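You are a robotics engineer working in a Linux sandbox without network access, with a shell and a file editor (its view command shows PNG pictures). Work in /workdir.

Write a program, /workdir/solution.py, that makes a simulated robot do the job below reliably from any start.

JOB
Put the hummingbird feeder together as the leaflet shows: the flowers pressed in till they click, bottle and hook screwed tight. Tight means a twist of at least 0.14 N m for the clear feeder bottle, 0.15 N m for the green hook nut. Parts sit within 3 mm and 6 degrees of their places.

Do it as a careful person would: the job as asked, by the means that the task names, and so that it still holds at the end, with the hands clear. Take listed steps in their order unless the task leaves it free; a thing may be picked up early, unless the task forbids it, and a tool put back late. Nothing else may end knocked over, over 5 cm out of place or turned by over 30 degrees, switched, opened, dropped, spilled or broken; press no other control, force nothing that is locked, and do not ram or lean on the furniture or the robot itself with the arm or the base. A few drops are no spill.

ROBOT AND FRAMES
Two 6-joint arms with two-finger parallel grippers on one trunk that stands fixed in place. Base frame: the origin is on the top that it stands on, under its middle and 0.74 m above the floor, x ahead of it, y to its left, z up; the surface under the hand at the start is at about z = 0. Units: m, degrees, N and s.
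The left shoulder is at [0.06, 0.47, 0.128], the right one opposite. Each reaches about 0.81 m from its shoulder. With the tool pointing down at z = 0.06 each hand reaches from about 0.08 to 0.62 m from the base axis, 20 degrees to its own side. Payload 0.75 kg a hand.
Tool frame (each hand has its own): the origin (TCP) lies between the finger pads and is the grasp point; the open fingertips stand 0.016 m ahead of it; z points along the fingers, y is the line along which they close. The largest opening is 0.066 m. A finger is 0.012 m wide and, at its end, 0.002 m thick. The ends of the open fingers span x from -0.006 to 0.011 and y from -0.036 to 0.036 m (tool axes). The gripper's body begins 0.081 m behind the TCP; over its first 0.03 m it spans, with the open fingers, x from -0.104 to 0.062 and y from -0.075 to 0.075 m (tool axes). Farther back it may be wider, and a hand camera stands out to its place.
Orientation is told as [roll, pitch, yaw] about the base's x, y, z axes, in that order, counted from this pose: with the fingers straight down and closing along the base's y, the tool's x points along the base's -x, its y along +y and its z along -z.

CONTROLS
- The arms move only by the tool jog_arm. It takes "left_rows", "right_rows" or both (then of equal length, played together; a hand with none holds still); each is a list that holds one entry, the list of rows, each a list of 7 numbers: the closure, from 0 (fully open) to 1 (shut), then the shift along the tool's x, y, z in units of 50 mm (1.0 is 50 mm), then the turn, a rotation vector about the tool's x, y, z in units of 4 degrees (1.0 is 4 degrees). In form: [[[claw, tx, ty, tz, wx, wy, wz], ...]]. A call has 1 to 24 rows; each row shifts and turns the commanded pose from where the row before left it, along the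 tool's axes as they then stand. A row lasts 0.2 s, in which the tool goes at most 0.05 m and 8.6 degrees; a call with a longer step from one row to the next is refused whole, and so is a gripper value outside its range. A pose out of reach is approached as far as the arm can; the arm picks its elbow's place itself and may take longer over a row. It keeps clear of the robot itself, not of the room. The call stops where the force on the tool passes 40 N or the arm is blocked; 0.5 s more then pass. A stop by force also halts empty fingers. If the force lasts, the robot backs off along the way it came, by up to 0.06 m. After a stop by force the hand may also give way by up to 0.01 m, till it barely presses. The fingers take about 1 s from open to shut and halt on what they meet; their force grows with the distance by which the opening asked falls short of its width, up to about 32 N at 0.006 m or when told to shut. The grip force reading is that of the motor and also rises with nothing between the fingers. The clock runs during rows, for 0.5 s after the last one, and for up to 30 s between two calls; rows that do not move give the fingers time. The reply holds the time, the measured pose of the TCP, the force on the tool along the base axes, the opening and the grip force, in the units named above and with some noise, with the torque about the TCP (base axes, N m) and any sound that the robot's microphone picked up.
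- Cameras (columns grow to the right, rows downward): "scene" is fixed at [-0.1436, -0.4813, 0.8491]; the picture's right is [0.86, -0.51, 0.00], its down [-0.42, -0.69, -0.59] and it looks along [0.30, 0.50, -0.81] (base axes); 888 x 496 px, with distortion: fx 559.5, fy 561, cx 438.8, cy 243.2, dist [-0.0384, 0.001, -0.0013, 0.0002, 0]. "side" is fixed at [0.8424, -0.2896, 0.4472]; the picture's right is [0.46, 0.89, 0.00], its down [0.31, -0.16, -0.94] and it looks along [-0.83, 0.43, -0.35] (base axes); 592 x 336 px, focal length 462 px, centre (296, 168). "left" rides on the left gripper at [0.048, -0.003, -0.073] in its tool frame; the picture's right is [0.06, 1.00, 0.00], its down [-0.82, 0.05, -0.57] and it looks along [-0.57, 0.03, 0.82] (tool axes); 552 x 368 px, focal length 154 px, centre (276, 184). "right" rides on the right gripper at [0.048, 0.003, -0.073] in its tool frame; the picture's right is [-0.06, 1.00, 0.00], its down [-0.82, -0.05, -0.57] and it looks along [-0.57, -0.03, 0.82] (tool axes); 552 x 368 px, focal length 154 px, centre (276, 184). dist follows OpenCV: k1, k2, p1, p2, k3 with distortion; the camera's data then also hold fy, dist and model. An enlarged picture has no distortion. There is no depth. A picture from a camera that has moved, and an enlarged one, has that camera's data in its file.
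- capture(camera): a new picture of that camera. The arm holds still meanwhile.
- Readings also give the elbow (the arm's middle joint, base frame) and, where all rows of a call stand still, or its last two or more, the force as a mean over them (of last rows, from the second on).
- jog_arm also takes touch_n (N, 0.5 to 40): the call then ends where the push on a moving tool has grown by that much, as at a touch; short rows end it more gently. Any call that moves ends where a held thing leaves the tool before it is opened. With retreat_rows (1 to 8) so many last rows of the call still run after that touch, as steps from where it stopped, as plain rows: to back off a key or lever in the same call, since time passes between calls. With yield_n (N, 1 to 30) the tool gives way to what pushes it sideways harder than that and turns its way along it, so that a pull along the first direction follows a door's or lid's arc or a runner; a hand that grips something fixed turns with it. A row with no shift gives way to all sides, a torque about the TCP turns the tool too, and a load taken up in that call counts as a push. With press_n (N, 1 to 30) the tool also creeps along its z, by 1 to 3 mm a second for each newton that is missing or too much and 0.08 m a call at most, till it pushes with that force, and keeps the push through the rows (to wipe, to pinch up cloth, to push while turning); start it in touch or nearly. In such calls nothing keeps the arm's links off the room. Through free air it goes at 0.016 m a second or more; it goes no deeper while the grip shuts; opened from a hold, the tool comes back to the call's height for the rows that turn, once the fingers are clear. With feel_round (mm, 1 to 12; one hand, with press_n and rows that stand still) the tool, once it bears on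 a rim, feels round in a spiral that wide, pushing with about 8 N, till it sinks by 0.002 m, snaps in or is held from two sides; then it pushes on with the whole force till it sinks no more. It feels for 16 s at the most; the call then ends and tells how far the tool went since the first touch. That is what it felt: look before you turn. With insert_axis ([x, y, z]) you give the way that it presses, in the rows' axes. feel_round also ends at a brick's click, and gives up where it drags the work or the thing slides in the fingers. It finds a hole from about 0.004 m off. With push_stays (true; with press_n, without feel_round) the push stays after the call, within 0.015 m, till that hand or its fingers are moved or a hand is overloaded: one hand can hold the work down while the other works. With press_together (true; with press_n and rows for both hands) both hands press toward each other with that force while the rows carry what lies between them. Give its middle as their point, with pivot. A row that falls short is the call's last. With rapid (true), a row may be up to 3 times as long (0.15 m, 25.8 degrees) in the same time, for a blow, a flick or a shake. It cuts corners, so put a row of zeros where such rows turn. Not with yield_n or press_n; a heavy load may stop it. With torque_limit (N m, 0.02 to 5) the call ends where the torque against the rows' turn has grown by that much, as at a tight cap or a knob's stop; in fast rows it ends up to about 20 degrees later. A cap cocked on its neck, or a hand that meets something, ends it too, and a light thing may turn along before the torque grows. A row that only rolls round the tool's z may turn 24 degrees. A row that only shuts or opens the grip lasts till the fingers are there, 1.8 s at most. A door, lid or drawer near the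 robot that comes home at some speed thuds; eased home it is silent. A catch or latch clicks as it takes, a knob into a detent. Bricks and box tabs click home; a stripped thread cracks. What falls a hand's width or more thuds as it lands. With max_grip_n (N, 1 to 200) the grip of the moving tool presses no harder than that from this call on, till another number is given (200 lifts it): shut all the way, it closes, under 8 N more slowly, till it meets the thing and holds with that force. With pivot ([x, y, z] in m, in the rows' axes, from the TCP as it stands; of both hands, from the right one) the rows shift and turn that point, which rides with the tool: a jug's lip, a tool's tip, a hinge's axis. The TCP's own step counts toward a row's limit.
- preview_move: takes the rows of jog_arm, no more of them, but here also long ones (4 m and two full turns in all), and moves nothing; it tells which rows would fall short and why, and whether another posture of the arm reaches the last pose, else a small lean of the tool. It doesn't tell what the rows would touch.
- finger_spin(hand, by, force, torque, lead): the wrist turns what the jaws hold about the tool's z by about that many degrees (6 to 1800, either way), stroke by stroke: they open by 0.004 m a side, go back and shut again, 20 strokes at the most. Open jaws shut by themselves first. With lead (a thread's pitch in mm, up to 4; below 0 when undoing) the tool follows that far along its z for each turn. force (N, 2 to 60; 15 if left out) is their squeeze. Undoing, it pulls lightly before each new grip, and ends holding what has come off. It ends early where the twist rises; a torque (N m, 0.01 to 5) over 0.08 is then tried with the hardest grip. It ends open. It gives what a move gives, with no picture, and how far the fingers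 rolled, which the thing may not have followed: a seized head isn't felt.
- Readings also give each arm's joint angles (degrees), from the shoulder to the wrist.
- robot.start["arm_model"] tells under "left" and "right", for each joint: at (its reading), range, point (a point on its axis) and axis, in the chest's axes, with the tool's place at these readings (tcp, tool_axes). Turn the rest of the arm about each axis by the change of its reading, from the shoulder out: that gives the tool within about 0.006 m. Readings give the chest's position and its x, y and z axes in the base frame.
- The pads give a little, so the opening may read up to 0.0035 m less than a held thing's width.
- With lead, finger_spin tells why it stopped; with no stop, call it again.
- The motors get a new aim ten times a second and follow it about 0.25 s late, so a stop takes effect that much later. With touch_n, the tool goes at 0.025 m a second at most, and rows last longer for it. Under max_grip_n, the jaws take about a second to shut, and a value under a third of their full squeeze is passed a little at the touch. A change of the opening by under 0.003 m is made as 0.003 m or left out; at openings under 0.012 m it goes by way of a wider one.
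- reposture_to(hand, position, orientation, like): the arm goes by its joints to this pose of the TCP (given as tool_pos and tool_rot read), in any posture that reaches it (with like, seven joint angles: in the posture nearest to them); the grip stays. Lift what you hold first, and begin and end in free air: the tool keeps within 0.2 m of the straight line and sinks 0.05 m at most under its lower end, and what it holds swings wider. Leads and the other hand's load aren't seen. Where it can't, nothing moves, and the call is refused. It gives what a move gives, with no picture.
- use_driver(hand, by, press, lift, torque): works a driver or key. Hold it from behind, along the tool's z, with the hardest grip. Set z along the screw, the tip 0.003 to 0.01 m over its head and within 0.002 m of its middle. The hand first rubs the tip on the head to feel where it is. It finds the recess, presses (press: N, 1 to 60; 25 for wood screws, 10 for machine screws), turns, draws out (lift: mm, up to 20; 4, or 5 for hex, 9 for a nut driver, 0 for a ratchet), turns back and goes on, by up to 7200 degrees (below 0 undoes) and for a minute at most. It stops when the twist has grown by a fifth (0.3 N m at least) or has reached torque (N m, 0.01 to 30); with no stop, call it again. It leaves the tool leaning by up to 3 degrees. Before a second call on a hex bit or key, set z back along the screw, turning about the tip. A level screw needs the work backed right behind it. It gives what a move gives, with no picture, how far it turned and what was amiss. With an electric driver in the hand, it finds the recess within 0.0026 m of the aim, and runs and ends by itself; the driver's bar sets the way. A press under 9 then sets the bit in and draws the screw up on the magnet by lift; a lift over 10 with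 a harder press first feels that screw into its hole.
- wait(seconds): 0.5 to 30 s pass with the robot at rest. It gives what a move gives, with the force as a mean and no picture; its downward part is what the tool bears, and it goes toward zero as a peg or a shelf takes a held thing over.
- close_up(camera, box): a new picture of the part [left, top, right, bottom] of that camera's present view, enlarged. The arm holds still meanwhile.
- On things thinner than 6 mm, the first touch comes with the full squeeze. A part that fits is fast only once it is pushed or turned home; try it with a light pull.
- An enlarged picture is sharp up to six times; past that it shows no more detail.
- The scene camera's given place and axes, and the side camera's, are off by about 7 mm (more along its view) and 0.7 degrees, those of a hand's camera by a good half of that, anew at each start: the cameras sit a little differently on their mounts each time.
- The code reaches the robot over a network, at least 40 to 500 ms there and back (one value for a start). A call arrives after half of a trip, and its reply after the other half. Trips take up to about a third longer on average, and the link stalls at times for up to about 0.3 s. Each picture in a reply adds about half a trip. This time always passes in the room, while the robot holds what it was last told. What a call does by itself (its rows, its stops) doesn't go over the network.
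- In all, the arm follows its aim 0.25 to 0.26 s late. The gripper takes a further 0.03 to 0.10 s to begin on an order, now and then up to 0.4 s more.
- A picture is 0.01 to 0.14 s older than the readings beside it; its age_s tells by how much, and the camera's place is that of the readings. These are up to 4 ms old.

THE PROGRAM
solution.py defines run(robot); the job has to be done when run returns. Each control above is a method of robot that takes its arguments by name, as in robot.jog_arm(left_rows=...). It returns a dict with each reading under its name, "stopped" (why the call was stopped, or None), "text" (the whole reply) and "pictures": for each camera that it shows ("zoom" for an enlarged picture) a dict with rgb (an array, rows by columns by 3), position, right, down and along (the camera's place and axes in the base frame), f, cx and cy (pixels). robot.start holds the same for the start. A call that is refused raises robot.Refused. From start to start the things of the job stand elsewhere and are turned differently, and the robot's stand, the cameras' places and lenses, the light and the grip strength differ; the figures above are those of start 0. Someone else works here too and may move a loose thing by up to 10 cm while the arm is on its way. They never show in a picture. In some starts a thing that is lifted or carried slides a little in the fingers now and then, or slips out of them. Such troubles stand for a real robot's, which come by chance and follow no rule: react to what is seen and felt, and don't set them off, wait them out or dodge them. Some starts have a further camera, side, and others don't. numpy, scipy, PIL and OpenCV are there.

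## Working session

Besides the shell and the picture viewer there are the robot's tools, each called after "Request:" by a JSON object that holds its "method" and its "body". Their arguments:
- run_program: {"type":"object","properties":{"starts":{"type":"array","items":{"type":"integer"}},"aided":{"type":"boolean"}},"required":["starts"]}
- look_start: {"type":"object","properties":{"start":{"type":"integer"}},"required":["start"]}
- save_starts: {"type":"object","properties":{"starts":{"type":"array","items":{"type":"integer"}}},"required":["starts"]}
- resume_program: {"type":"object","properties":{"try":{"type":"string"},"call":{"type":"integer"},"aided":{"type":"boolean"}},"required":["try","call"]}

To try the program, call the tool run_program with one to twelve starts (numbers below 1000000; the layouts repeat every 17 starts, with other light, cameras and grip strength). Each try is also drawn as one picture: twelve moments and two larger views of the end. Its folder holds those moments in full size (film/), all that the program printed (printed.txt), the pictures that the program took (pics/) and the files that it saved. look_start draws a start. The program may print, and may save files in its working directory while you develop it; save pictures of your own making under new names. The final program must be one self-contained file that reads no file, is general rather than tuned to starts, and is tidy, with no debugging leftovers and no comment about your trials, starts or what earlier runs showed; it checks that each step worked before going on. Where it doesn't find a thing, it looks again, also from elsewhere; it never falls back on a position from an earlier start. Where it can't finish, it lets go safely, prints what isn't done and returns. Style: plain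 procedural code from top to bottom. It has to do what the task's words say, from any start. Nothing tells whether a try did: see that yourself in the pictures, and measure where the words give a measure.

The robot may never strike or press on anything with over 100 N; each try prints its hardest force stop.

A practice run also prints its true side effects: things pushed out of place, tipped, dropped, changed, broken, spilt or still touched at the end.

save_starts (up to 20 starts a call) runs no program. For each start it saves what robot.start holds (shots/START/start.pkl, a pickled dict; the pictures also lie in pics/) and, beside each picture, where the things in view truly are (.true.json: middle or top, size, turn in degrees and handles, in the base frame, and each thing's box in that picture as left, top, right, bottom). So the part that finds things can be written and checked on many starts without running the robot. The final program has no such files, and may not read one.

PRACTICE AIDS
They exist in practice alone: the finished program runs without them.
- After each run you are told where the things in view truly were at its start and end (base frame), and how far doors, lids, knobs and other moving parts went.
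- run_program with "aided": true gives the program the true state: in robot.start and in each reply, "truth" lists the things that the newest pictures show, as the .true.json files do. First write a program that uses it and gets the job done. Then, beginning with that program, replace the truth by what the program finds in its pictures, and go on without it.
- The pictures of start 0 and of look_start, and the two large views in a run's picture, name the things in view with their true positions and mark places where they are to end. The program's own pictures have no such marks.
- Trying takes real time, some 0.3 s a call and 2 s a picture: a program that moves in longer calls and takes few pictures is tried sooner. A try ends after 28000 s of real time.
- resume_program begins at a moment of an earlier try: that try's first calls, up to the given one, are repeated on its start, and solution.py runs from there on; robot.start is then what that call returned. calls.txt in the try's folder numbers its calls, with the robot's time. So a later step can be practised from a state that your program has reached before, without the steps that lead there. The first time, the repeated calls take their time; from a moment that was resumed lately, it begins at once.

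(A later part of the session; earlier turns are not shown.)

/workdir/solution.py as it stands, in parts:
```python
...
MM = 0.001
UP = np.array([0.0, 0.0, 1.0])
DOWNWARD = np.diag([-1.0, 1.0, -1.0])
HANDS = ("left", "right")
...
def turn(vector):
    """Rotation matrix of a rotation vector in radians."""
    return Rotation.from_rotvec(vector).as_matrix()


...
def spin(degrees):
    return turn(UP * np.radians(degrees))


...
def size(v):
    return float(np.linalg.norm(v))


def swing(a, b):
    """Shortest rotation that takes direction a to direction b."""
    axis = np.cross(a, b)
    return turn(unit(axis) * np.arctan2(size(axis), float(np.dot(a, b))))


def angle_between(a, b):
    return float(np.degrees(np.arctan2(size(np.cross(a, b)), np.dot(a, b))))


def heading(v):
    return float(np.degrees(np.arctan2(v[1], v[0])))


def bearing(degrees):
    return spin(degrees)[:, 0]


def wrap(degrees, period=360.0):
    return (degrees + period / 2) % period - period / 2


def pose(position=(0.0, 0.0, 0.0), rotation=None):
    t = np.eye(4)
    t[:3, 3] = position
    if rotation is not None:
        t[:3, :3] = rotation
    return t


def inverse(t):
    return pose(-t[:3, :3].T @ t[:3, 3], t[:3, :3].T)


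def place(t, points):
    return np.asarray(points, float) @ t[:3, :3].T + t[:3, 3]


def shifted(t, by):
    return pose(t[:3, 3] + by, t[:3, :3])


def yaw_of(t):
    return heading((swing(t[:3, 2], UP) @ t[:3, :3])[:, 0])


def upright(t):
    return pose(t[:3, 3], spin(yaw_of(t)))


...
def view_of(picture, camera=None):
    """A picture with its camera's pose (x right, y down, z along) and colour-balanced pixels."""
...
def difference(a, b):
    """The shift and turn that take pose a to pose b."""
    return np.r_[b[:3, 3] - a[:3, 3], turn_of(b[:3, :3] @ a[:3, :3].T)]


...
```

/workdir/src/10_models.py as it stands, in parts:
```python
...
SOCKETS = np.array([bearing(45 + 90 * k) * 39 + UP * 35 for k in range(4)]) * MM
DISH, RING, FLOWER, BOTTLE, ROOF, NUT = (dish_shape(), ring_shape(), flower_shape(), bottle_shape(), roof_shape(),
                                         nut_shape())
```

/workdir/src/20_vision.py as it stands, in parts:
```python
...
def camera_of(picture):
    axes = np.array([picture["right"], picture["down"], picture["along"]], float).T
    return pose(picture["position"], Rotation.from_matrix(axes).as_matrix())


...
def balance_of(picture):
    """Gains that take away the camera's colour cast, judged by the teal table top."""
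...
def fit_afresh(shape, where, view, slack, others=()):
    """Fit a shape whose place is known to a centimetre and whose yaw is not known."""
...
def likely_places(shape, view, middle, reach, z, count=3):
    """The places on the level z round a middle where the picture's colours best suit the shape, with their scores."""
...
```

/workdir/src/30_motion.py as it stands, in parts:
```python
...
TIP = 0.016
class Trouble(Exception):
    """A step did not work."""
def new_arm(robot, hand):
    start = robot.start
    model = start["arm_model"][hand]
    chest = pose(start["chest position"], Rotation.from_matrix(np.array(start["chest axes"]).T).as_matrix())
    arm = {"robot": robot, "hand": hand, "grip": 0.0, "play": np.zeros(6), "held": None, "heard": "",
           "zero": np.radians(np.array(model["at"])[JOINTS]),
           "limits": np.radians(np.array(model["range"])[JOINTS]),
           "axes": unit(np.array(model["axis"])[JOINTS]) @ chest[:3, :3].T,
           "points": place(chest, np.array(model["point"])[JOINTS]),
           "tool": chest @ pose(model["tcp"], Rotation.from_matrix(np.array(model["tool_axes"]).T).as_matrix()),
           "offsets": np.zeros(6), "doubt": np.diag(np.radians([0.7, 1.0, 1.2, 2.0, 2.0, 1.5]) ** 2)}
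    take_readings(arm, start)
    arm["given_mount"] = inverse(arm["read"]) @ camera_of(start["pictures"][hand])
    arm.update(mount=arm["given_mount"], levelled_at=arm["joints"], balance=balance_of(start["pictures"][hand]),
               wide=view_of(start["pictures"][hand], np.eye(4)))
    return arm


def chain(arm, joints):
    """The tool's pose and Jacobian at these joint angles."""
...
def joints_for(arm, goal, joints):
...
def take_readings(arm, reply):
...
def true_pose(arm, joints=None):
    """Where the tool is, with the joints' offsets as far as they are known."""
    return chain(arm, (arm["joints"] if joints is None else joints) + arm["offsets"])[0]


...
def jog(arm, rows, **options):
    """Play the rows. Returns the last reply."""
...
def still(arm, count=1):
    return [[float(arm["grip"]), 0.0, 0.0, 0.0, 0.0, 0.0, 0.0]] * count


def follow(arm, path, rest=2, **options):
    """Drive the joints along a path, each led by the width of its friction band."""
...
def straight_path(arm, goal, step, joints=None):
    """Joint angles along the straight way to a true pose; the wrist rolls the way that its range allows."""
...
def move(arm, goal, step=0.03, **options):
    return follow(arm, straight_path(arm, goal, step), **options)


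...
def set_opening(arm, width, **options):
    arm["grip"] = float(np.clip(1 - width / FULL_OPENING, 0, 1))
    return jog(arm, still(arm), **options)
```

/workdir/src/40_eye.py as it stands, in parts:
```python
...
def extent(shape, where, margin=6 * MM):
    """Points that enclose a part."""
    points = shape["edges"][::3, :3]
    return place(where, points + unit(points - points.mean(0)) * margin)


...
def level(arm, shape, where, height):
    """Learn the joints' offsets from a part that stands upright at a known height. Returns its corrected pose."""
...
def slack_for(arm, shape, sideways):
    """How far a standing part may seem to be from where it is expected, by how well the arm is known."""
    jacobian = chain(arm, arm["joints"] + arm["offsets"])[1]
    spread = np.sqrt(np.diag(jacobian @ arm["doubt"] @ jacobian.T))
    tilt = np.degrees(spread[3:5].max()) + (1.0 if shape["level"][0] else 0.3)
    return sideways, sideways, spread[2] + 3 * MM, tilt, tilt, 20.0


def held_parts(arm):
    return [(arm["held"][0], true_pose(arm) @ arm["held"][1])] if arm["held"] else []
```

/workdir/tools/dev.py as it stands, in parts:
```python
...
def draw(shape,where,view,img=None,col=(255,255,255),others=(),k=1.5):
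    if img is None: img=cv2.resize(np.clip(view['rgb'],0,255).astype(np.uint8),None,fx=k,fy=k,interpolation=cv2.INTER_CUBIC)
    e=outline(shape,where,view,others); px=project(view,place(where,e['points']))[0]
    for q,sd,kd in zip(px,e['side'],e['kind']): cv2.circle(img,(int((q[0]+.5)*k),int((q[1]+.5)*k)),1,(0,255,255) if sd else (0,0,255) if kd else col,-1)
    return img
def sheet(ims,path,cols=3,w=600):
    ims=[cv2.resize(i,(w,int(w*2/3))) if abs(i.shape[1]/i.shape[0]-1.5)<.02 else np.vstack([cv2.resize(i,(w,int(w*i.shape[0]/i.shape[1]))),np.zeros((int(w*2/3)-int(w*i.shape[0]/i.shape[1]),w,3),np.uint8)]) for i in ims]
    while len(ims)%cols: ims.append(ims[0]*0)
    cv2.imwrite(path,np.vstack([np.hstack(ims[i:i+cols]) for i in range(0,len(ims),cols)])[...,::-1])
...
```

```bash
cd /workdir && cat > src/50_plan.py <<'E'

# ---------------------------------------------------------------- keeping clear

PAD = np.array([3.4 * MM, 0.0, TIP])
TRUNK = [(0, 0, 0, 0.06, 0.05), (0, 0, 0, 0.11, 0.035)] + [
    (-0.305 * (z - 0.07), 0, z - 0.02, z + 0.02, 0.028) for z in np.arange(0.12, 0.6, 0.04)]
BULK = {"dish": [(0, 26, 58), (0, 40, 18)], "ring": [(0, 14, 59), (0, 7, 82)], "flower": [(0, 17, 14)],
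        "bottle": [(0, 134, 26), (0, 160, 5)], "roof": [(0, 10, 61), (0, 20, 40), (0, 34, 11)],
        "nut": [(0, 19, 13), (0, 52, 13)]}


def hand_balls(width):
    """Balls that cover the hand, in the tool's frame: middle, radius and the room that each should have."""
    half = width / MM / 2
    finger = [(0.5, half + 1, 15, 1.5, 2), (6.5, half + 1, 15, 1.5, 2), (2, half + 3, 4, 6, 3), (1, half + 7, -10, 11, 5),
              (0, half + 12, -28, 16, 8), (0, half + 22, -52, 21, 10)]
    rail = [(x, y, -97, 17, 14) for x in (-14, 14) for y in (20, 59)]
    body = [(50, 0, -76, 17, 14), (42, 0, -105, 20, 14), (-55, 0, -125, 30, 16), (-78, 0, -125, 32, 16),
            (0, 0, -140, 38, 16), (0, 0, -200, 48, 16)]
    half_hand = np.array(finger + rail, float)
    return np.vstack([half_hand, half_hand * [1, -1, 1, 1, 1], body]) * MM


def fitted_parts(cell, dish):
    return [(shape, dish @ seat) for shape, seat in cell["fitted"]]


def obstacles(cell, but=()):
    """What stands about, as upright cylinders: x, y, foot, top and radius."""
    rows = list(TRUNK)
    for arm in cell["arms"].values():
        x, y, _ = arm["points"][1]
        rows += [(x, y, 0, 0.03, 0.1), (x, y, 0, 0.17, 0.06)]
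    standing = [(SHAPES[name], where) for name, where in cell["at"].items()]
    for shape, where in standing + (fitted_parts(cell, cell["at"]["dish"]) if "dish" in cell["at"] else []):
        if shape["name"] not in but:
            x, y, z = where[:3, 3]
            rows += [(x, y, z + low * MM, z + high * MM, radius * MM) for low, high, radius in BULK[shape["name"]]]
    return np.array(rows, float)


def crowding(balls, tool, cylinders):
    """By how far the worst placed ball lacks its room."""
    middles = place(tool, balls[:, :3])
    sideways = np.linalg.norm(middles[:, None, :2] - cylinders[:, :2], axis=-1) - cylinders[:, 4]
    lengthways = np.maximum(cylinders[:, 2] - middles[:, 2:], middles[:, 2:] - cylinders[:, 3])
    gap = np.hypot(np.maximum(sideways, 0), np.maximum(lengthways, 0)) + np.minimum(np.maximum(sideways, lengthways), 0)
    gap = np.minimum(gap.min(1), np.where(balls[:, 3] > 0.01, middles[:, 2], 1.0))
    return float(max(0.0, (balls[:, 3] + balls[:, 4] - gap).max()))


def posture(arm, goal):
    """Joint angles for a true pose of the tool, and how hard the pose is on the arm (0 for easy)."""
    wrist = place(goal, (0, 0, -0.2)) - arm["points"][1]
    joints = np.radians([0.0, 10.0, 90.0, 0.0, 80.0, 0.0])
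    joints[0] = np.radians(wrap(heading(wrist) - heading(chain(arm, joints)[0][:3, 3] - arm["points"][1]))) * arm["axes"][0, 2]
    tool, jacobian = chain(arm, joints)
    roll = heading((tool[:3, :3].T @ swing(goal[:3, 2], tool[:3, 2]) @ goal[:3, :3])[:, 0])
    joints[5] = np.radians(roll) * np.dot(jacobian[3:, 5], tool[:3, 2])
    joints = joints_for(arm, goal, joints) - arm["offsets"]
    joints[5] = wrap(joints[5], 2 * np.pi)
    room = np.degrees(np.minimum(joints - arm["limits"][:, 0], arm["limits"][:, 1] - joints))
    strain = np.maximum([8, 8, 8, 8, 8, 12] - room, 0).sum() + 0.15 * max(0.0, 45 - np.degrees(joints[2]))
    return joints, strain + 500 * max(0.0, size(wrist) - arm["length"] + 0.004)


def easiest(arm, choices, width, cylinders, rise=0.0):
    """Of (cost, tool pose) choices, the index of the one with most room that the arm reaches well, also that much higher."""
    balls = hand_balls(width)
    costs = [cost + crowding(balls, tool, cylinders) / MM for cost, tool in choices]
    best = (np.inf, 0)
    for k in np.argsort(costs):
        if costs[k] >= best[0]:
            break
        joints, strain = posture(arm, choices[k][1])
        if rise:
            strain = max(strain, posture(arm, shifted(choices[k][1], UP * rise))[1])
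        best = min(best, (costs[k] + strain + 0.3 * abs(joints[5] - arm["joints"][5]), k))
    return best[1]


def within_reach(arm, goal):
    """The pose, lowered till the arm reaches it."""
    wrist = place(goal, (0, 0, -0.2)) - arm["points"][1]
    highest = np.sqrt(max((arm["length"] - 0.005) ** 2 - size(wrist[:2]) ** 2, 0.0))
    return shifted(goal, UP * min(0.0, highest - wrist[2]))


def travel(cell, arm, goal, but=(), floor=0.075):
    """Go up, across and down to a pose in free air, with the hand and its load at least floor above the top."""
    balls, cylinders, here = hand_balls(arm["width"]), obstacles(cell, but), true_pose(arm)
    if arm["held"]:
        load = place(arm["held"][1], arm["held"][0]["edges"][::7, :3])
        balls = np.vstack([balls, np.c_[load, np.zeros(len(load)), np.full(len(load), 0.012)]])
    best = None
    for detour, rise in [(d, r) for d in (0.0, 0.07, 0.14) for r in (0.0, 0.03, 0.06, 0.1, 0.14, 0.18)]:
        ends = [shifted(t, UP * max(0.0, floor + rise - (place(t, balls[:, :3])[:, 2] - balls[:, 3]).min()))
                for t in (here, goal)]
        ends = [t if t[2, 3] > low[2, 3] else low for t, low in zip([within_reach(arm, t) for t in ends], (here, goal))]
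        between = pose((ends[0][:3, 3] + ends[1][:3, 3]) / 2 + [detour, 0, 0], ends[0][:3, :3])
        legs, joints = [], arm["joints"]
        for stop, step in zip([ends[0]] + [within_reach(arm, between)] * (detour > 0) + [ends[1], goal],
                              [0.02] + [0.035] * (1 + (detour > 0)) + [0.02]):
            if size(difference(true_pose(arm, joints), stop)) > 2 * MM:
                legs += straight_path(arm, stop, step, joints)
                joints = legs[-1]
        worst = max([crowding(balls + [0, 0, 0, 0, 0.008], true_pose(arm, q), cylinders) for q in legs], default=0.0)
        worst -= max(crowding(balls + [0, 0, 0, 0, 0.008], t, cylinders) for t in (here, goal))
        if best is None or worst < best[0] - MM:
            best = (worst, legs)
        if worst < MM:
            break
    if best[1] and follow(arm, best[1])["stopped"] and size(true_pose(arm)[:3, 3] - goal[:3, 3]) > 0.02:
        raise Trouble(f"the {arm['hand']} arm was stopped on its way")


def tilted(yaw, lean):
    """The tool's orientation at a yaw, its body leaning by so many degrees toward the side of its camera."""
    return spin(yaw) @ DOWNWARD @ turn([0.0, -np.radians(lean), 0.0])


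def park(cell, arm):
    side = np.sign(arm["points"][1, 1])
    travel(cell, arm, pose((0.2, 0.36 * side, 0.28), tilted(-20 * side, 0)), floor=0.2)
E
cat > src/60_find.py <<'E'

# ---------------------------------------------------------------- finding, taking and lining up parts

GOOD_FIT = {"dish": 0.5, "ring": 0.45, "flower": 0.5, "bottle": 0.4, "roof": 0.55, "nut": 0.5}
SWEEP = [(0.2, 0.0), (0.15, -0.2), (0.15, 0.2), (0.3, -0.1), (0.3, 0.1)]


def nearest_arm(cell, point):
    return min(cell["arms"].values(), key=lambda arm: size(arm["points"][1, :2] - point[:2]))


def taken(cell, shape, point):
    """Whether this place belongs to another part of the same colour, or to the robot."""
    others = {"roof": [("dish", 0.08)], "flower": [("dish", 0.062)], "nut": [("ring", 0.09), ("dish", 0.09)],
              "dish": [("roof", 0.05)]}.get(shape["name"], [])
    return size(point[:2]) < 0.06 or any(size(cell["at"][name][:2, 3] - point[:2]) < radius
                                         for name, radius in others if name in cell["at"])


def sightings(cell, shape, pictures):
    """Places where the fixed cameras' pictures seem to show a part, the likeliest first."""
    found = []
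    for picture in pictures:
        view = view_of(picture, camera_of(picture), balance_of(picture))
        for score, point in likely_places(shape, view, (0.15, 0.0), 0.42, shape["rest"], 8 if shape is FLOWER else 4):
            if score > 0.35 and not taken(cell, shape, point):
                share = fit_afresh(shape, pose(point), view, (0.02, 0.02, 0.01, 1, 1, 20))[1]
                found.append((score + share, point))
    return [point for merit, point in sorted(found, key=lambda entry: -entry[0])]


def fixed_pictures(cell):
    return [cell["robot"].capture(camera=name)["pictures"][name]
            for name in ("scene", "side") if name in cell["robot"].start["pictures"]]


def surroundings(cell, arm, shape, where):
    """The parts that may hide this one from the hand's camera."""
    return held_parts(arm) + (fitted_parts(cell, where) if shape is DISH else [])


def measure(cell, arm, shape, where, afresh=False):
    """Fit a standing part in a new close view. Returns its pose, or None if it is not there."""
    view = look(arm, extent(shape, where, 14 * MM if afresh else 8 * MM))
    others = surroundings(cell, arm, shape, where)
    found, share = fit(shape, where, view, (5, 2.5, 1.2, 1), slack_for(arm, shape, 0.01), others)
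    if afresh or share < GOOD_FIT[shape["name"]] + 0.15:
        again = fit_afresh(shape, upright(where), view, slack_for(arm, shape, 0.02), others)
        found, share = max((found, share), again, key=lambda entry: entry[1])
    if share < GOOD_FIT[shape["name"]] or abs(found[2, 3] - shape["rest"]) > 0.03:
        return None
    return level(arm, shape, found, shape["rest"])


def look_from_above(cell, arm, shape, point):
    """Search round a place with the hand's camera. Returns the part's pose or None."""
    middle = np.r_[point[:2], shape["rest"] + shape["solids"][:, 3].max()]
    distance = 0.07 if shape is BOTTLE else 0.16
    choices = [(0.1 * lean, pose(middle, tilted(yaw, lean)) @ pose((-0.01, 0, -distance)))
               for yaw in range(0, 360, 30) for lean in (0, 20, 40)]
    choices = [(cost + 20 * max(0.0, place(tool, (-0.1, 0, -0.12))[0] - 0.3), tool) for cost, tool in choices]
    travel(cell, arm, choices[easiest(arm, choices, arm["width"], obstacles(cell))][1], floor=cell["floor"])
    places = likely_places(shape, look(arm), point, 0.135, shape["rest"], 8 if shape is FLOWER else 3)
    places = [(score - size(at[:2] - point[:2]), at) for score, at in places if score > 0.3 and not taken(cell, shape, at)]
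    for _, at in sorted(places, key=lambda entry: -entry[0])[:3]:
        where = measure(cell, arm, shape, pose(at), afresh=True)
        if where is not None:
            return where
    return None


def find(cell, arm, shape):
    """Find a standing part: where it was last seen, then where the fixed cameras show it, then all over the top."""
    name = shape["name"]
    for stage in range(3):
        if stage == 0:
            points = [cell["at"][name][:3, 3]] if name in cell["at"] else []
        elif stage == 1:
            park(cell, arm)
            points = sightings(cell, shape, fixed_pictures(cell))[:3]
        else:
            points = [np.array(point) for point in SWEEP]
        for point in points:
            if size(point[:2] - arm["points"][1, :2]) < 0.66:
                where = look_from_above(cell, arm, shape, point)
                if where is not None:
                    cell["at"][name] = where
                    return where
    raise Trouble(f"the {name} was not found")


def follow_part(cell, arm, shape):
    """Measure a standing part again."""
    where = measure(cell, arm, shape, cell["at"][shape["name"]])
    if where is None:
        raise Trouble(f"the {shape['name']} is no longer where it stood")
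    cell["at"][shape["name"]] = where
    return where


def measure_held(arm, view, slack=HELD_SLACK):
    """Fit the held part in a view. Returns whether it is there."""
    shape, hold = arm["held"]
    tool = view["camera"] @ inverse(arm["mount"])
    where, share = fit(shape, tool @ hold, view, (3, 1.5, 1), slack)
    if share < GOOD_FIT[shape["name"]] + 0.15:
        wide = (0.01, 0.01, 0.01, 10.0, 10.0, 15.0)
        again = fit(shape, tool @ hold, view, (12, 6, 3), wide, by_colour=True)[0]
        where, share = max((where, share), fit(shape, again, view, (3, 1.5, 1), wide), key=lambda entry: entry[1])
    if share >= GOOD_FIT[shape["name"]]:
        arm["held"] = (shape, inverse(tool) @ where)
    return share >= GOOD_FIT[shape["name"]]


def take(cell, arm, shape, hold, opening, width, squeeze, above):
    """Grip a standing part with the tool at hold in the part's frame, and lift it; above is the height that clears it."""
    name = shape["name"]
    set_opening(arm, opening)
    travel(cell, arm, shifted(upright(cell["at"][name]) @ hold, UP * (above + 0.025)), (name,), cell["floor"])
    for height in (above + 0.004, 0.004, 0.0, 0.0):
        where = follow_part(cell, arm, shape)
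        goal = shifted(upright(where) @ hold, UP * height)
        off = place(goal, PAD) - place(true_pose(arm), PAD)
        if height == 0.0 and size(off) < 1.0 * MM:
            break
        if size(off) > 3 * MM:
            move(arm, goal, step=0.012)
        trim(arm, goal, PAD, tries=1 if height else 3)
    set_opening(arm, 0.0, max_grip_n=squeeze)
    jog(arm, still(arm, 2))
    if abs(arm["width"] - width) > 4 * MM:
        set_opening(arm, opening)
        move(arm, shifted(true_pose(arm), UP * (above + 0.02)), step=0.012)
        raise Trouble(f"the fingers did not close on the {name}")
    arm["held"] = (shape, inverse(true_pose(arm)) @ upright(cell["at"][name]))
    move(arm, shifted(true_pose(arm), UP * 0.025), step=0.006)
    if not measure_held(arm, look(arm, extent(*held_parts(arm)[0]))):
        raise Trouble(f"the {name} did not come up with the hand")
    return cell["at"].pop(name)


def line_up(cell, arm, seat, heights, point, tolerance):
    """Bring the held part over its seat (in the dish's frame), lower and lower; point is the part's leading point."""
    shape = arm["held"][0]
    for height in heights + heights[-1:] * 3:
        goal = shifted(cell["at"]["dish"] @ seat, UP * height) @ inverse(arm["held"][1])
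        lead = place(arm["held"][1], point)
        if size(place(goal, lead) - place(true_pose(arm), lead)) > 3 * MM:
            move(arm, goal, step=0.012)
        trim(arm, goal, lead, flat=tolerance * 0.7, tries=1 if height > heights[-1] else 3)
        off = check_both(cell, arm, seat, point)
        if height == heights[-1] and size(off[:2]) < tolerance:
            break
    return off


def check_both(cell, arm, seat, point):
    """Fit the held part and the dish in one view. Returns how far the part's leading point is from its seat."""
    dish = cell["at"]["dish"]
    view = look(arm, np.vstack([extent(DISH, dish), extent(*held_parts(arm)[0])]))
    if not measure_held(arm, view):
        raise Trouble(f"the {arm['held'][0]['name']} is no longer in the hand")
    others = surroundings(cell, arm, DISH, dish)
    found, share = fit(DISH, dish, view, (5, 2.5, 1.2, 1), slack_for(arm, DISH, 0.01), others)
    if share < GOOD_FIT["dish"] + 0.15:
        again, more = fit_afresh(DISH, upright(dish), view, slack_for(arm, DISH, 0.02), others)
        if more > share:
            found, share = again @ pose(rotation=spin(90 * round((yaw_of(dish) - yaw_of(again)) / 90))), more
    if share < GOOD_FIT["dish"]:
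        raise Trouble("the dish is no longer where it stood")
    cell["at"]["dish"] = level(arm, DISH, found, 0.0)
    return place(held_parts(arm)[0][1], point) - place(cell["at"]["dish"] @ seat, point)


def carry_over(cell, arm, seats, opening, rise):
    """Carry the held part to the easiest of these (cost, seat) choices, and stop that far above it. Returns the seat."""
    dish = upright(cell["at"]["dish"])
    choices = [(cost, dish @ seat @ inverse(arm["held"][1])) for cost, seat in seats]
    k = easiest(arm, choices, opening, obstacles(cell), rise)
    travel(cell, arm, within_reach(arm, shifted(choices[k][1], UP * rise)), floor=cell["floor"])
    return seats[k][1]


def let_go(arm, opening, rise):
    set_opening(arm, opening, max_grip_n=200)
    arm["held"] = None
    move(arm, within_reach(arm, shifted(true_pose(arm), UP * rise)), step=0.012)


def down_in_tool(arm):
    return [float(x) for x in -true_pose(arm)[2, :3]]
E
cat > src/70_steps.py <<'E'

# ---------------------------------------------------------------- the leaflet's steps

def put_ring(cell):
    arm = nearest_arm(cell, cell["at"]["ring"][:3, 3])
    dish = upright(find(cell, arm, DISH))
    ring = upright(find(cell, arm, RING))
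    holds = [pose(bearing(a) * 0.079 + UP * 1.0 * MM, tilted(a + side, 0)) @ pose(-PAD)
             for a in range(15, 360, 30) for side in (90, -90)]
    quarters = [pose(UP * 6 * MM, spin(90 * k)) for k in range(4)]
    hold = holds[easiest(arm, [(0.0, ring @ hold) for hold in holds], 0.016, obstacles(cell, ("ring",)), 0.05)]
    take(cell, arm, RING, hold, 0.016, 0.006, 200, 0.016)
    seat = carry_over(cell, arm, [(0.0, seat) for seat in quarters], 0.014, 0.06)
    check_both(cell, arm, seat, (0, 0, 0))
    line_up(cell, arm, seat, [0.04, 0.024, 0.010, 0.003], (0, 0, 0), 1.0 * MM)
    jog(arm, still(arm, 3), press_n=2, insert_axis=down_in_tool(arm))
    check_both(cell, arm, seat, (0, 0, 0))
    let_go(arm, 0.014, 0.06)
    cell["fitted"].append((RING, seat))
    park(cell, arm)


def put_flower(cell, arm, socket):
    flower = upright(find(cell, arm, FLOWER))
    holds = [(0.12 * abs(lean), pose(UP * (9.3 + 5 * np.sin(np.radians(abs(lean)))) * MM, tilted(a, lean)) @ pose(-PAD))
             for a in range(18, 360, 36) for lean in (0, 10, -10, 20, -20)]
    hold = holds[easiest(arm, [(cost, flower @ hold) for cost, hold in holds], 0.04, obstacles(cell, ("flower",)), 0.03)][1]
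    cell["at"]["flower"] = take(cell, arm, FLOWER, hold, 0.04, 0.026, 200, 0.009)
    seats = [(0.0, pose(socket - UP * 8 * MM, spin(a))) for a in range(0, 360, 15)]
    seat = carry_over(cell, arm, seats, 0.036, 0.04)
    check_both(cell, arm, seat, (0, 0, 0))
    line_up(cell, arm, seat, [0.022, 0.011], (0, 0, 0), 0.6 * MM)
    arm["heard"] = ""
    jog(arm, still(arm, 3), press_n=4, insert_axis=down_in_tool(arm))
    check_both(cell, arm, seat, (0, 0, 0))
    jog(arm, still(arm, 5), press_n=25, insert_axis=down_in_tool(arm), feel_round=3)
    check_both(cell, arm, seat, (0, 0, 0))
    let_go(arm, 0.036, 0.04)
    cell["fitted"].append((FLOWER, seat))


def set_up(robot):
    cell = {"robot": robot, "arms": {hand: new_arm(robot, hand) for hand in HANDS}, "at": {}, "fitted": [], "floor": 0.19}
    for arm in sorted(cell["arms"].values(), key=lambda arm: -arm["read"][1, 3] * np.sign(arm["points"][1, 1])):
        move(arm, within_reach(arm, shifted(true_pose(arm), UP * max(0.0, 0.29 - arm["read"][2, 3]))), rest=0)
        park(cell, arm)
        find_mount(arm)
        arm["balance"] = balance_of(robot.capture(camera=arm["hand"])["pictures"][arm["hand"]])
    pictures = fixed_pictures(cell)
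    for shape in (DISH, RING, ROOF, FLOWER, NUT, BOTTLE):
        points = sightings(cell, shape, pictures)
        if points:
            cell["at"][shape["name"]] = pose(points[0])
    return cell


def run(robot):
    cell = set_up(robot)
    put_ring(cell)
    arm = nearest_arm(cell, cell["at"]["flower"][:3, 3])
    find(cell, arm, DISH)
    cell["at"]["bottle"] = cell["at"].get("bottle", cell["at"]["flower"])
    find(cell, arm, BOTTLE)
    cell["floor"] = 0.075
    for socket in SOCKETS:
        put_flower(cell, arm, socket)
E
python3 - <<'E'
m=open('/workdir/src/30_motion.py').read()
m=m.replace('''    take_readings(arm, start)
    arm["given_mount"]''','''    arm["length"] = size(arm["points"][2] - arm["points"][1]) + size(arm["points"][4] - arm["points"][2])
    take_readings(arm, start)
    arm["given_mount"]''')
open('/workdir/src/30_motion.py','w').write(m)
open('/workdir/src/10_models.py','a').write('SHAPES = {shape["name"]: shape for shape in (DISH, RING, FLOWER, BOTTLE, ROOF, NUT)}\n')
E
cat > tools/debug.py <<'E'


# ======== DEV WRAPPER (not part of the final program)
import pickle as _pk, traceback as _tb, re as _re, sys as _sys
np.set_printoptions(precision=1, suppress=True, linewidth=200)
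_S = {'n': 0, 'call': 0, 'views': [], 'fits': [], 'truth': {}, 'log': [], 't': 0.0}
def _say(*a):
    _S['log'].append(f"[{_S['call']} {_S['t']:.0f}s] " + ' '.join(str(x) for x in a))
class _Robot:
    def __init__(s, r): s._r = r; s.start = r.start; s.Refused = r.Refused
    def __getattr__(s, k):
        f = getattr(s._r, k)
        def g(**kw):
            r = f(**kw); _S['call'] += 1; _S['t'] = r.get('clock', _S['t'])
            if r.get('truth'): _S['truth'] = r['truth']
            opts = {a: b for a, b in kw.items() if not a.endswith('_rows') and a not in ('camera', 'box', 'insert_axis')}
            txt = r.get('text', '')
            extra = [l for l in txt.split('\n') if not _re.match(r'\s*(clock|left|right|chest)[ _:]', l) and l.strip()]
            if k not in ('capture', 'close_up') and (set(opts) - {'max_grip_n'} or r.get('stopped') or 'sound' in txt.lower() or 'heard' in txt.lower()):
                h = kw.get('hand') or ('left' if 'left_rows' in kw else 'right')
                _say('  CALL', k, opts, 'stopped:', r.get('stopped'), 'F', r.get(h + '_ft_force'), 'M', r.get(h + '_moment'), 'w', r.get(h + '_width'), '|', ' / '.join(extra)[:400])
            _S['last'] = r
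            return r
        return g
_look, _fit, _level, _check, _trim, _find_mount, _run = look, fit, level, check_both, trim, find_mount, run
def look(arm, around=None):
    v = _look(arm, around); _S['n'] += 1; v['n'] = _S['n']
    _S['views'].append(dict(n=_S['n'], call=_S['call'], hand=arm['hand'], pic=_S['last']['pictures'].get('zoom') or _S['last']['pictures'][arm['hand']], camera=v['camera'], balance=arm['balance'],
        hidden=np.packbits(v['hidden'] > .5), mount=arm['mount'], width=arm['width'], truth=_S['last'].get('truth'), fits=[], by=_sys._getframe(1).f_code.co_name))
    return v
def fit(shape, where, view, reaches, slack, others=(), prior=None, by_colour=False):
    w, sh = _fit(shape, where, view, reaches, slack, others, prior, by_colour)
    if 'n' in view and not by_colour:
        _S['views'][view['n'] - 1]['fits'].append((shape['name'], where, w, sh, [(s['name'], t) for s, t in others], slack))
        d = difference(where, w)
        _say(f"v{view['n']} fit {shape['name']} {sh:.2f} moved", d[:3] * 1e3, np.degrees(d[3:]), 'at', w[:3, 3] * 1e3, f'tilt {angle_between(w[:3,2],UP):.1f}')
    return w, sh
def check_both(cell, arm, seat, point):
    off = _check(cell, arm, seat, point); _say('   OFF', off * 1e3, f"rel tilt {angle_between(held_parts(arm)[0][1][:3,2], cell['at']['dish'][:3,2]):.1f}", 'offsets', np.degrees(arm['offsets'])); return off
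def trim(arm, goal, point=(0.0, 0.0, TIP), **k):
    c = _S['call']; e0 = place(goal, point) - place(true_pose(arm), point); ok = _trim(arm, goal, point, **k)
    _say('   trim', ok, _S['call'] - c, e0 * 1e3, '->', (place(goal, point) - place(true_pose(arm), point)) * 1e3); return ok
def find_mount(arm):
    ok = _find_mount(arm); _say('mount', arm['hand'], ok, difference(arm['given_mount'], arm['mount'])[:3] * 1e3); return ok
def _named(name):
    f = globals()[name]
    def g(*a, **k):
        _say('==', name, *[x['name'] if 'name' in x else x.get('hand', '') for x in a if isinstance(x, dict)])
        try: return f(*a, **k)
        except Trouble as e: _say('!! TROUBLE in', name, e); raise
    globals()[name] = g
for _n in list(globals()):
    if _n.startswith('put_') or _n in ('find', 'take', 'carry_over', 'let_go', 'look_from_above'): _named(_n)
def run(robot):
    try: _run(_Robot(robot))
    except Exception: _say(_tb.format_exc()); print(_tb.format_exc()[-600:])
    finally:
        open('log.txt', 'w').write('\n'.join(_S['log']) + '\n'); _pk.dump(_S['views'], open('views.pkl', 'wb'))
        print('calls', _S['call'], 'views', _S['n'], 'clock', _S['t'])
        for l in _S['log']:
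            if '!!' in l: print(l[:150])
E
cat > tools/build.sh <<'E'
#!/bin/bash
# usage: tools/build.sh [extra files...]  (src/*.py + extras -> solution.py)
cd /workdir; cat src/[0-9]*.py "$@" > solution.py; python3 -m py_compile solution.py && echo built $(wc -l < solution.py)
E
cat > tools/show.py <<'E'
# usage: show.py rundir cols view numbers...   -> pics/a.png with fit overlays
exec(open('/workdir/tools/dev.py').read())
V=pickle.load(open(sys.argv[1]+'/views.pkl','rb')); ims=[]
for n in sys.argv[3:]:
    e=V[int(n.rstrip('r'))-1]; v=view_of(e['pic'],e['camera'],e['balance']); v['hidden']=np.unpackbits(e['hidden']).reshape(v['hidden'].shape).astype(np.float32)
    img=cv2.resize(e['pic']['rgb'],None,fx=1.5,fy=1.5,interpolation=cv2.INTER_CUBIC); best={}
    for f in e['fits']:
        if f[0] not in best or f[3]>best[f[0]][3]: best[f[0]]=f
    if not n.endswith('r'):
        for f in best.values(): draw(SHAPES[f[0]],f[2],v,img,others=[(SHAPES[a],b) for a,b in f[4]])
    cv2.putText(img,f"v{n} c{e['call']} "+' '.join(f'{f[0]} {f[3]:.2f}' for f in best.values()),(5,22),0,.7,(255,255,0),2); ims.append(img)
c=int(sys.argv[2]); sheet(ims,'/workdir/pics/a.png',c,min(828,1800//c))
E
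tools/build.sh tools/debug.py; cat > /tmp/t4.py <<'E'
exec(open('/workdir/tools/dev.py').read())
class R: pass
r=R(); r.start=pickle.load(open('/workdir/shots/0/start.pkl','rb'))
for h in HANDS:
    a=new_arm(r,h); print(a['length'],a['axes'][0])
    for yaw in (0,90,180,270):
        g=pose((.16,0,.1),tilted(yaw,20)); t0=time.time(); q,s=posture(a,g); print(h,yaw,np.degrees(q),s,size(difference(true_pose(a,q),g)),time.time()-t0)
print(tilted(0,20)@[0,0,-1], tilted(0,0)@[1,0,0])
E
python3 /tmp/t4.py
```

```text
built 1133
0.6058778601046406 [ 0.  0. -1.]
left 0 [ 86.13  25.61  80.88 -20.84  73.22  92.11] 0.0 2.0137624268668096e-13 0.0013282299041748047
left 90 [ 79.47  42.98  50.7   -3.72 105.94 169.03] 6.031316066050327 1.5279440863760718e-12 0.0010981559753417969
left 180 [  70.3    31.27   71.41   18.83   84.6  -112.73] 0.0 1.0503125752871618e-12 0.0009663105010986328
left 270 [ 76.    15.3   97.04   6.33  48.44 -17.44] 0.0 3.320601621657482e-16 0.001043558120727539
0.6058166139406331 [0. 0. 1.]
right 0 [ 86.12  25.63  80.85 -20.84  73.22  92.09] 0.0 2.014386966999204e-13 0.001215219497680664
right 90 [ 76.02  15.31  97.02   6.32  48.44 -17.44] 0.0 3.6524035000915713e-16 0.001085519790649414
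right 180 [  70.3    31.26   71.41   18.82   84.61 -112.74] 0.0 1.046750072609933e-12 0.0008945465087890625
right 270 [ 79.47  42.98  50.68  -3.73 105.95 169.01] 6.006739811736252 1.5420686845423618e-12 0.0010218620300292969
[-0.34  0.    0.94] [-1.  0.  0.]
```

Request:
{"method": "run_program", "body": {"starts": [0], "aided": true}}

```text
start 0: the program ran to its end; ended at 361 s after 215 calls; force stops 0; side effects: none; picture: runs/008_start0/film.png
truly, at the start (base frame, m): red feeder dish middle [0.17, 0.014, 0.02], turned -99.0 degrees; green perch ring middle [0.043, 0.22, 0.006], turned -77.0 degrees; red feeder roof middle [0.229, 0.209, 0.017], turned -92.0 degrees; yellow feeder flower middle [0.016, -0.122, 0.019], turned -85.0 degrees; yellow feeder flower middle [0.021, -0.182, 0.019], turned -85.0 degrees; yellow feeder flower middle [0.075, -0.117, 0.019], turned -85.0 degrees; yellow feeder flower middle [0.08, -0.177, 0.019], turned -85.0 degrees; clear feeder bottle middle [0.057, -0.248, 0.086], turned -85.0 degrees; green hook nut middle [0.15, -0.093, 0.026], turned -113.0 degrees; leaflet middle [0.449, 0.256, 0.133], turned -80.0 degrees; drying board middle [0.051, -0.183, 0.009], turned -85.0 degrees
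truly, at the end (base frame, m): red feeder dish middle [0.18, 0.042, 0.02], turned -100.0 degrees; green perch ring middle [0.179, 0.042, 0.012], turned -100.0 degrees; red feeder roof middle [0.229, 0.209, 0.017], turned -92.0 degrees; yellow feeder flower middle [0.212, 0.063, 0.036], turned -114.0 degrees; yellow feeder flower middle [0.157, 0.074, 0.036], turned -171.0 degrees; yellow feeder flower middle [0.168, -0.002, 0.035], turned -37.0 degrees; yellow feeder flower middle [0.148, 0.019, 0.036], turned -82.0 degrees; clear feeder bottle middle [0.056, -0.247, 0.086], turned -85.0 degrees; green hook nut middle [0.15, -0.093, 0.026], turned -113.0 degrees; drying board middle [0.051, -0.182, 0.009], turned -85.0 degrees; leaflet middle [0.449, 0.256, 0.133], turned -80.0 degrees
calls 215 views 74 clock 360.8
```

```bash
cd /workdir && cut -c1-330 runs/008_start0/log.txt | head -120
```

```text
[3 4s] mount right True [ 3.4  0.8 -5. ]
[7 10s] mount left True [-5.5 -3.   5. ]
[10 10s] == put_ring 
[10 10s] == find  left dish
[10 10s] == look_from_above  left dish
[13 19s] v4 fit dish 0.48 moved [5.1 0.5 0.6] [ 0.6 -2.9 -5.5] at [163.1   3.5   0.6] tilt 3.0
[13 19s] v4 fit dish 0.94 moved [ 0.1 -0.1 -1.1] [-1.3  0.7 -0.7] at [162.9   3.1   0.1] tilt 1.7
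[13 19s] == find  left ring
[13 19s] == look_from_above  left ring
[16 25s] v6 fit ring 0.71 moved [-0.9  1.3 -1. ] [-0.2  0.   5. ] at [ 39.1 218.3  -1. ] tilt 0.2
[16 25s] v6 fit ring 0.76 moved [-0.  0.  0.] [-0.2 -0.1 -0.8] at [ 39.1 218.3  -1. ] tilt 0.3
[16 25s] == take  left ring
[19 33s] v7 fit ring 0.86 moved [0.5 0.3 0.4] [-0.1 -0.1 -0.3] at [ 39.3 218.6   0.3] tilt 0.2
[21 37s]    trim False 1 [1.4 0.3 0.5] -> [ 0.  -0.3  1.3]
[22 37s] v8 fit ring 0.87 moved [ 0.  -0.2  0.4] [-0.  0. -0.] at [ 39.1 218.8   0.4] tilt 0.1
[23 39s]    trim True 0 [-0.   0.1 -0.1] -> [-0.   0.1 -0.1]
[24 39s] v9 fit ring 0.90 moved [ 0.  -0.  -0.1] [-0.   0.1 -1.7] at [ 39.2 218.9   0.2] tilt 0.1
[28 46s]    trim False 3 [ 0.4 -1.7 -0.1] -> [-0.6  1.4 -3.1]
[29 46s] v10 fit ring 0.89 moved [-0.1  0.1 -0.2] [ 0.1 -0.   0.1] at [ 39.2 219.   -0.1] tilt 0.1
[32 52s]    trim True 2 [-0.2 -1.   0.6] -> [-0.3 -0.3  0.8]
[36 57s] v11 fit ring 0.59 moved [0.4 0.5 0.5] [ 1.3 -1.   0.1] at [ 37.5 219.6  27. ] tilt 1.5
[36 57s] v11 fit ring 0.86 moved [ 0.1  0.3 -0. ] [-0.3  0.  -0. ] at [ 38.6 221.3  26.7] tilt 0.2
[36 57s] == carry_over  left
[39 65s] v12 fit ring 0.78 moved [-0.1  0.1 -0.2] [-0.  -0.3 -0. ] at [167.4  13.9  61.7] tilt 0.6
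[39 65s] v12 fit dish 0.88 moved [-0.3  1.3 -0.5] [ 0.4  0.  -0.1] at [167.2  15.2  -0.4] tilt 0.4
[39 65s]    OFF [ 0.2 -0.9 56.1] rel tilt 0.2 offsets [ 0.   0.3 -0.4 -0.9  1.5 -0. ]
[41 70s]    trim False 1 [-0.9 -0.2  0. ] -> [-0.8 -0.4  0.4]
[42 70s] v13 fit ring 0.81 moved [-0.1 -0.1 -0.4] [0.1 0.2 0. ] at [167.5  13.2  45.6] tilt 0.4
[42 70s] v13 fit dish 0.87 moved [-0.   0.1  0.2] [ 0.1  0.  -0.1] at [167.6  13.3   0.3] tilt 0.1
[42 70s]    OFF [-0.1 -0.1 39.3] rel tilt 0.3 offsets [ 0.   0.3 -0.4 -0.8  1.4 -0. ]
[44 74s]    trim True 1 [-0.5 -1.   0.5] -> [0.6 0.  0.7]
[45 74s] v14 fit ring 0.81 moved [ 0.  -0.   0.1] [-0.  -0.3  0. ] at [166.3  12.9  29.5] tilt 0.1
[45 74s] v14 fit dish 0.89 moved [ 0.   0.  -0.3] [-0.1  0.   0. ] at [167.7  13.   -0.2] tilt 0.1
[45 74s]    OFF [-1.4 -0.1 23.7] rel tilt 0.0 offsets [ 0.   0.3 -0.4 -0.9  1.4 -0. ]
[46 76s]    trim True 0 [ 0.6 -0.2  0.2] -> [ 0.6 -0.2  0.2]
[47 76s] v15 fit ring 0.78 moved [0.  0.2 0.2] [ 0.3  0.1 -0. ] at [166.4  13.6  15.9] tilt 0.2
[47 76s] v15 fit dish 0.93 moved [-0.2  0.2  0. ] [-0.   0.1 -0. ] at [167.6  13.3  -0.1] tilt 0.2
[47 76s]    OFF [-1.2  0.4 10. ] rel tilt 0.2 offsets [ 0.   0.3 -0.4 -0.9  1.4 -0. ]
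[48 79s]    trim True 0 [ 0.1  0.1 -0. ] -> [ 0.1  0.1 -0. ]
[49 79s] v16 fit ring 0.82 moved [-0.  -0.  -0.3] [0.3 0.3 0. ] at [166.6  13.    8.9] tilt 0.5
[49 79s] v16 fit dish 0.92 moved [-0.1 -0.2  0.1] [-0.  -0.1  0.1] at [167.6  13.2   0.1] tilt 0.1
[49 79s]    OFF [-0.9 -0.2  2.8] rel tilt 0.5 offsets [ 0.   0.3 -0.4 -0.9  1.4 -0. ]
[50 81s]   CALL jog_arm {'press_n': 2} stopped: None F [-0.8, -0.6, 0.9] M [0.07, 0.01, 0.0] w 0.0052 | 
[51 81s] v17 fit ring 0.70 moved [-0.1 -0.  -0.3] [-0.2 -0.2 -0. ] at [166.4  13.2   5.5] tilt 0.2
[51 81s] v17 fit dish 0.92 moved [-0.2  0.1 -0. ] [ 0. -0.  0.] at [167.5  13.4   0. ] tilt 0.0
[51 81s]    OFF [-1.1 -0.2 -0.5] rel tilt 0.2 offsets [ 0.   0.3 -0.4 -0.9  1.4 -0. ]
[51 81s] == let_go left
[54 92s] == find  right dish
[54 92s] == look_from_above  right dish
[57 96s] v19 fit dish 0.88 moved [ 2.5  0.9 -6.6] [ 0.6 -3.5 -8.3] at [178.9  23.3  -6.6] tilt 3.6
[57 96s] v19 fit dish 0.88 moved [ 1.1  0.8 -2.9] [ 0.3 -3.5 -1.4] at [178.9  23.3  -6.6] tilt 3.6
[57 96s] == find  right bottle
[57 96s] == look_from_above  right bottle
[60 101s] v21 fit bottle 0.80 moved [-6.8  2.  -4.4] [-0.3 -0.1  0.7] at [  45.2 -248.     1.6] tilt 0.3
[60 101s] v21 fit bottle 0.80 moved [ 0.1  0.3 -2.4] [-0.2  0.   0.6] at [  45.2 -248.     1.6] tilt 0.3
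[60 101s] == put_flower  right
[60 101s] == find  right flower
[60 101s] == look_from_above  right flower
[63 105s] v23 fit flower 0.96 moved [ 0.7 -0.4  3.7] [ -0.1   0.1 -12.1] at [   1.7 -118.4   13.7] tilt 0.2
[63 105s] v23 fit flower 0.95 moved [-0.2 -0.4  1.9] [-0.1  0.1  0.7] at [   1.7 -118.4   13.7] tilt 0.1
[63 105s] == take  right flower
[66 111s] v24 fit flower 0.94 moved [ 1.4  0.5 -0.6] [-0.2  0.2 -0.5] at [   3.3 -118.3   10.5] tilt 0.6
[68 115s]    trim True 1 [ 0.3 -0.1 -1.4] -> [-0.1  0.1 -0.6]
[69 115s] v25 fit flower 0.95 moved [0.5 0.2 0.1] [-0.1  0.2  0. ] at [   3.8 -118.2   10.3] tilt 0.8
[70 117s]    trim True 0 [ 0.3 -0.4  0.2] -> [ 0.3 -0.4  0.2]
[71 117s] v26 fit flower 0.98 moved [ 0.  -0.  -0.2] [-0.1  0.1  0.1] at [   3.8 -118.2   10. ] tilt 1.0
[74 123s]    trim True 2 [ 0.3 -0.6 -0.4] -> [ 0.2 -0.1 -1. ]
[75 123s] v27 fit flower 0.93 moved [-0.1 -0.2 -0.1] [-0.1  0.1 -0.1] at [   3.7 -118.4    9.9] tilt 1.1
[75 123s]    trim True 0 [ 0.1 -0.1 -1.1] -> [ 0.1 -0.1 -1.1]
[79 129s] v28 fit flower 0.93 moved [ 0.6 -0.1  0.5] [-1.1  1.   0.4] at [   3.9 -119.1   36. ] tilt 1.6
[79 129s] == carry_over  right
[81 134s] v29 fit flower 0.93 moved [0.1 0.2 0. ] [ 0.3  0.2 -0.2] at [184.8  41.8  63.3] tilt 1.0
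[81 134s] v29 fit dish 0.87 moved [ 1.7  2.1 -1.4] [-0.1 -0.1 -0.3] at [155.5  20.2  -0.8] tilt 0.2
[81 134s]    OFF [-1.7 -2.  37. ] rel tilt 1.1 offsets [ 0.  -0.1 -1.1  3.5  2.2 -0. ]
[83 138s]    trim False 1 [ 2.5 -0.3  0.8] -> [ 2.1 -0.2  1. ]
[84 138s] v30 fit flower 0.90 moved [0.1 0.1 0.1] [ 0.5 -0.4 -0.1] at [184.   44.2  47.5] tilt 0.7
[84 138s] v30 fit dish 0.89 moved [ 0.6 -0.2 -0.2] [-0. -0.  0.] at [155.4  20.3  -0.2] tilt 0.0
[84 138s]    OFF [-2.5  0.4 20.7] rel tilt 0.7 offsets [ 0.  -0.1 -1.1  3.6  2.2 -0. ]
[86 142s]    trim True 1 [ 1.6 -0.1 -0.3] -> [0.3 0.  1. ]
[87 142s] v31 fit flower 0.91 moved [-0.5 -0.2  0.8] [-0.4  0.2 -0.2] at [185.1  43.5  37.5] tilt 0.5
[87 142s] v31 fit dish 0.87 moved [-0.2 -0.   0.2] [-0. -0. -0.] at [155.1  20.3   0.1] tilt 0.1
[87 142s]    OFF [-1.1 -0.3 10.4] rel tilt 0.4 offsets [ 0.  -0.1 -1.1  3.6  2.2 -0. ]
[90 148s]    trim False 3 [1.1 0.3 0.6] -> [-0.8  0.1  0.5]
[91 148s] v32 fit flower 0.87 moved [-0.  0. -0.] [ 0.1  0.4 -0.3] at [186.7  43.8  37.4] tilt 0.2
[91 148s] v32 fit dish 0.89 moved [ 0.2  0.1 -0.2] [ 0. -0.  0.] at [155.2  20.6  -0.2] tilt 0.1
[91 148s]    OFF [ 0.3 -0.2 10.5] rel tilt 0.1 offsets [ 0.  -0.1 -1.1  3.6  2.2 -0. ]
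[92 150s]   CALL jog_arm {'press_n': 4} stopped: None F [0.7, 3.5, 3.7] M [-0.12, 0.04, -0.01] w 0.0252 | 
[93 150s] v33 fit flower 0.88 moved [-0.2 -0.2  0.3] [-0.4  0.1 -0.1] at [187.1  45.5  36.6] tilt 0.2
[93 150s] v33 fit dish 0.88 moved [0.9 0.6 0.2] [-0.   0.   0.4] at [156.1  21.2   0.1] tilt 0.0
[93 150s]    OFF [0.  0.6 9.6] rel tilt 0.2 offsets [ 0.  -0.1 -1.1  3.6  2.2 -0. ]
[94 155s]   CALL jog_arm {'press_n': 25, 'feel_round': 3} stopped: stopped in row 5 (right hand): it sank and bears again, or is held from two sides; the commanded pose is now the measured one F [0.2, 2.2, 4.3] M [-0.26, 0.03, 0.0] w 0.0252 | the right tool went since the first touch: [0.0011, 0.0023, -0.0009] / heard: snap / st
[95 155s] v34 fit flower 0.88 moved [-0.4 -0.2  0.2] [-1.2  1.8  0. ] at [188.4  50.5  29.5] tilt 1.7
[95 155s] v34 fit dish 0.89 moved [ 2.9  5.  -0.3] [-0.  0.  1.] at [159.   26.2  -0.2] tilt 0.0
[95 155s]    OFF [-1.1 -0.   2.7] rel tilt 1.7 offsets [ 0.  -0.1 -1.1  3.6  2.2  0. ]
[95 155s] == let_go right
[97 159s] == put_flower  right
[97 159s] == find  right flower
[97 159s] == look_from_above  right flower
[100 162s] v36 fit flower 0.94 moved [-0.4  0.1  2.1] [  0.    0.  -12.2] at [   6.3 -178.3   12.1] tilt 0.0
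[100 162s] v36 fit flower 0.96 moved [-0.1  0.2  1.1] [ 0.   0.  -0.2] at [   6.3 -178.3   12.1] tilt 0.0
[100 162s] == take  right flower
[103 169s] v37 fit flower 0.98 moved [ 2.3  0.4 -0.3] [-0.2  0.1 -0.3] at [   8.9 -179.3   10.5] tilt 0.3
[105 173s]    trim False 1 [ 1.   0.4 -0.1] -> [-1.2 -0.5  0.5]
[106 173s] v38 fit flower 0.98 moved [ 0.4  0.3 -0.4] [-0.1  0.  -0.1] at [   9.3 -179.2    9.9] tilt 0.5
[107 175s]    trim True 0 [0.2 0.1 0.7] -> [0.2 0.1 0.7]
[108 175s] v39 fit flower 0.99 moved [ 0.2 -0.2 -0.4] [-0.1  0.1 -0.3] at [   9.5 -179.4    9.6] tilt 0.7
[112 183s]    trim True 3 [-0.3 -1.9 -0.1] -> [-0.2 -0.3  0.4]
[113 183s] v40 fit flower 0.97 moved [-0.1 -0.2  0.2] [-0.2  0.1  0. ] at [   9.4 -179.5    9.9] tilt 0.8
[117 189s] v41 fit flower 0.95 moved [-0.1  0.2 -0.4] [-1.2  0.2 -0. ] at [   8.8 -180.    34.8] tilt 0.7
[117 189s] == carry_over  right
[119 194s] v42 fit flower 0.93 moved [-0.3 -0.   0.7] [0.1 0.4 0. ] at [135.2  56.2  64.2] tilt 0.9
[119 194s] v42 fit dish 0.90 moved [-1.  -1.  -1.4] [-0.2  0.1  0.1] at [158.   25.3  -1.5] tilt 0.3
[119 194s]    OFF [ 1.4  0.1 38.8] rel tilt 0.7 offsets [ 0.  -0.3 -0.8  3.5  2.   0. ]
[121 199s]    trim False 1 [ 1.3 -1.6 -1.9] -> [ 0.6 -1.  -0.1]
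[122 199s] v43 fit flower 0.93 moved [-0.2  0.   0.3] [ 0.   0.2 -0.1] at [133.2  57.3  49.1] tilt 0.4
[122 199s] v43 fit dish 0.91 moved [ 0.3 -0.5 -0.2] [-0.2 -0.3 -0. ] at [158.7  25.5  -0.3] tilt 0.3
[122 199s]    OFF [-1.1  1.2 22.5] rel tilt 0.6 offsets [ 0.  -0.3 -0.8  3.7  1.9 -0. ]
[126 206s]    trim False 3 [ 0.6 -0.3  0.5] -> [1.  0.9 0.5]
[127 206s] v44 fit flower 0.90 moved [-0.1 -0.1  0.1] [-0.2  0.3 -0.1] at [132.5  55.8  37.6] tilt 0.9
[127 206s] v44 fit dish 0.94 moved [-0.   0.1 -0. ] [0.  0.1 0. ] at [158.2  26.1  -0.1] tilt 0.1
```

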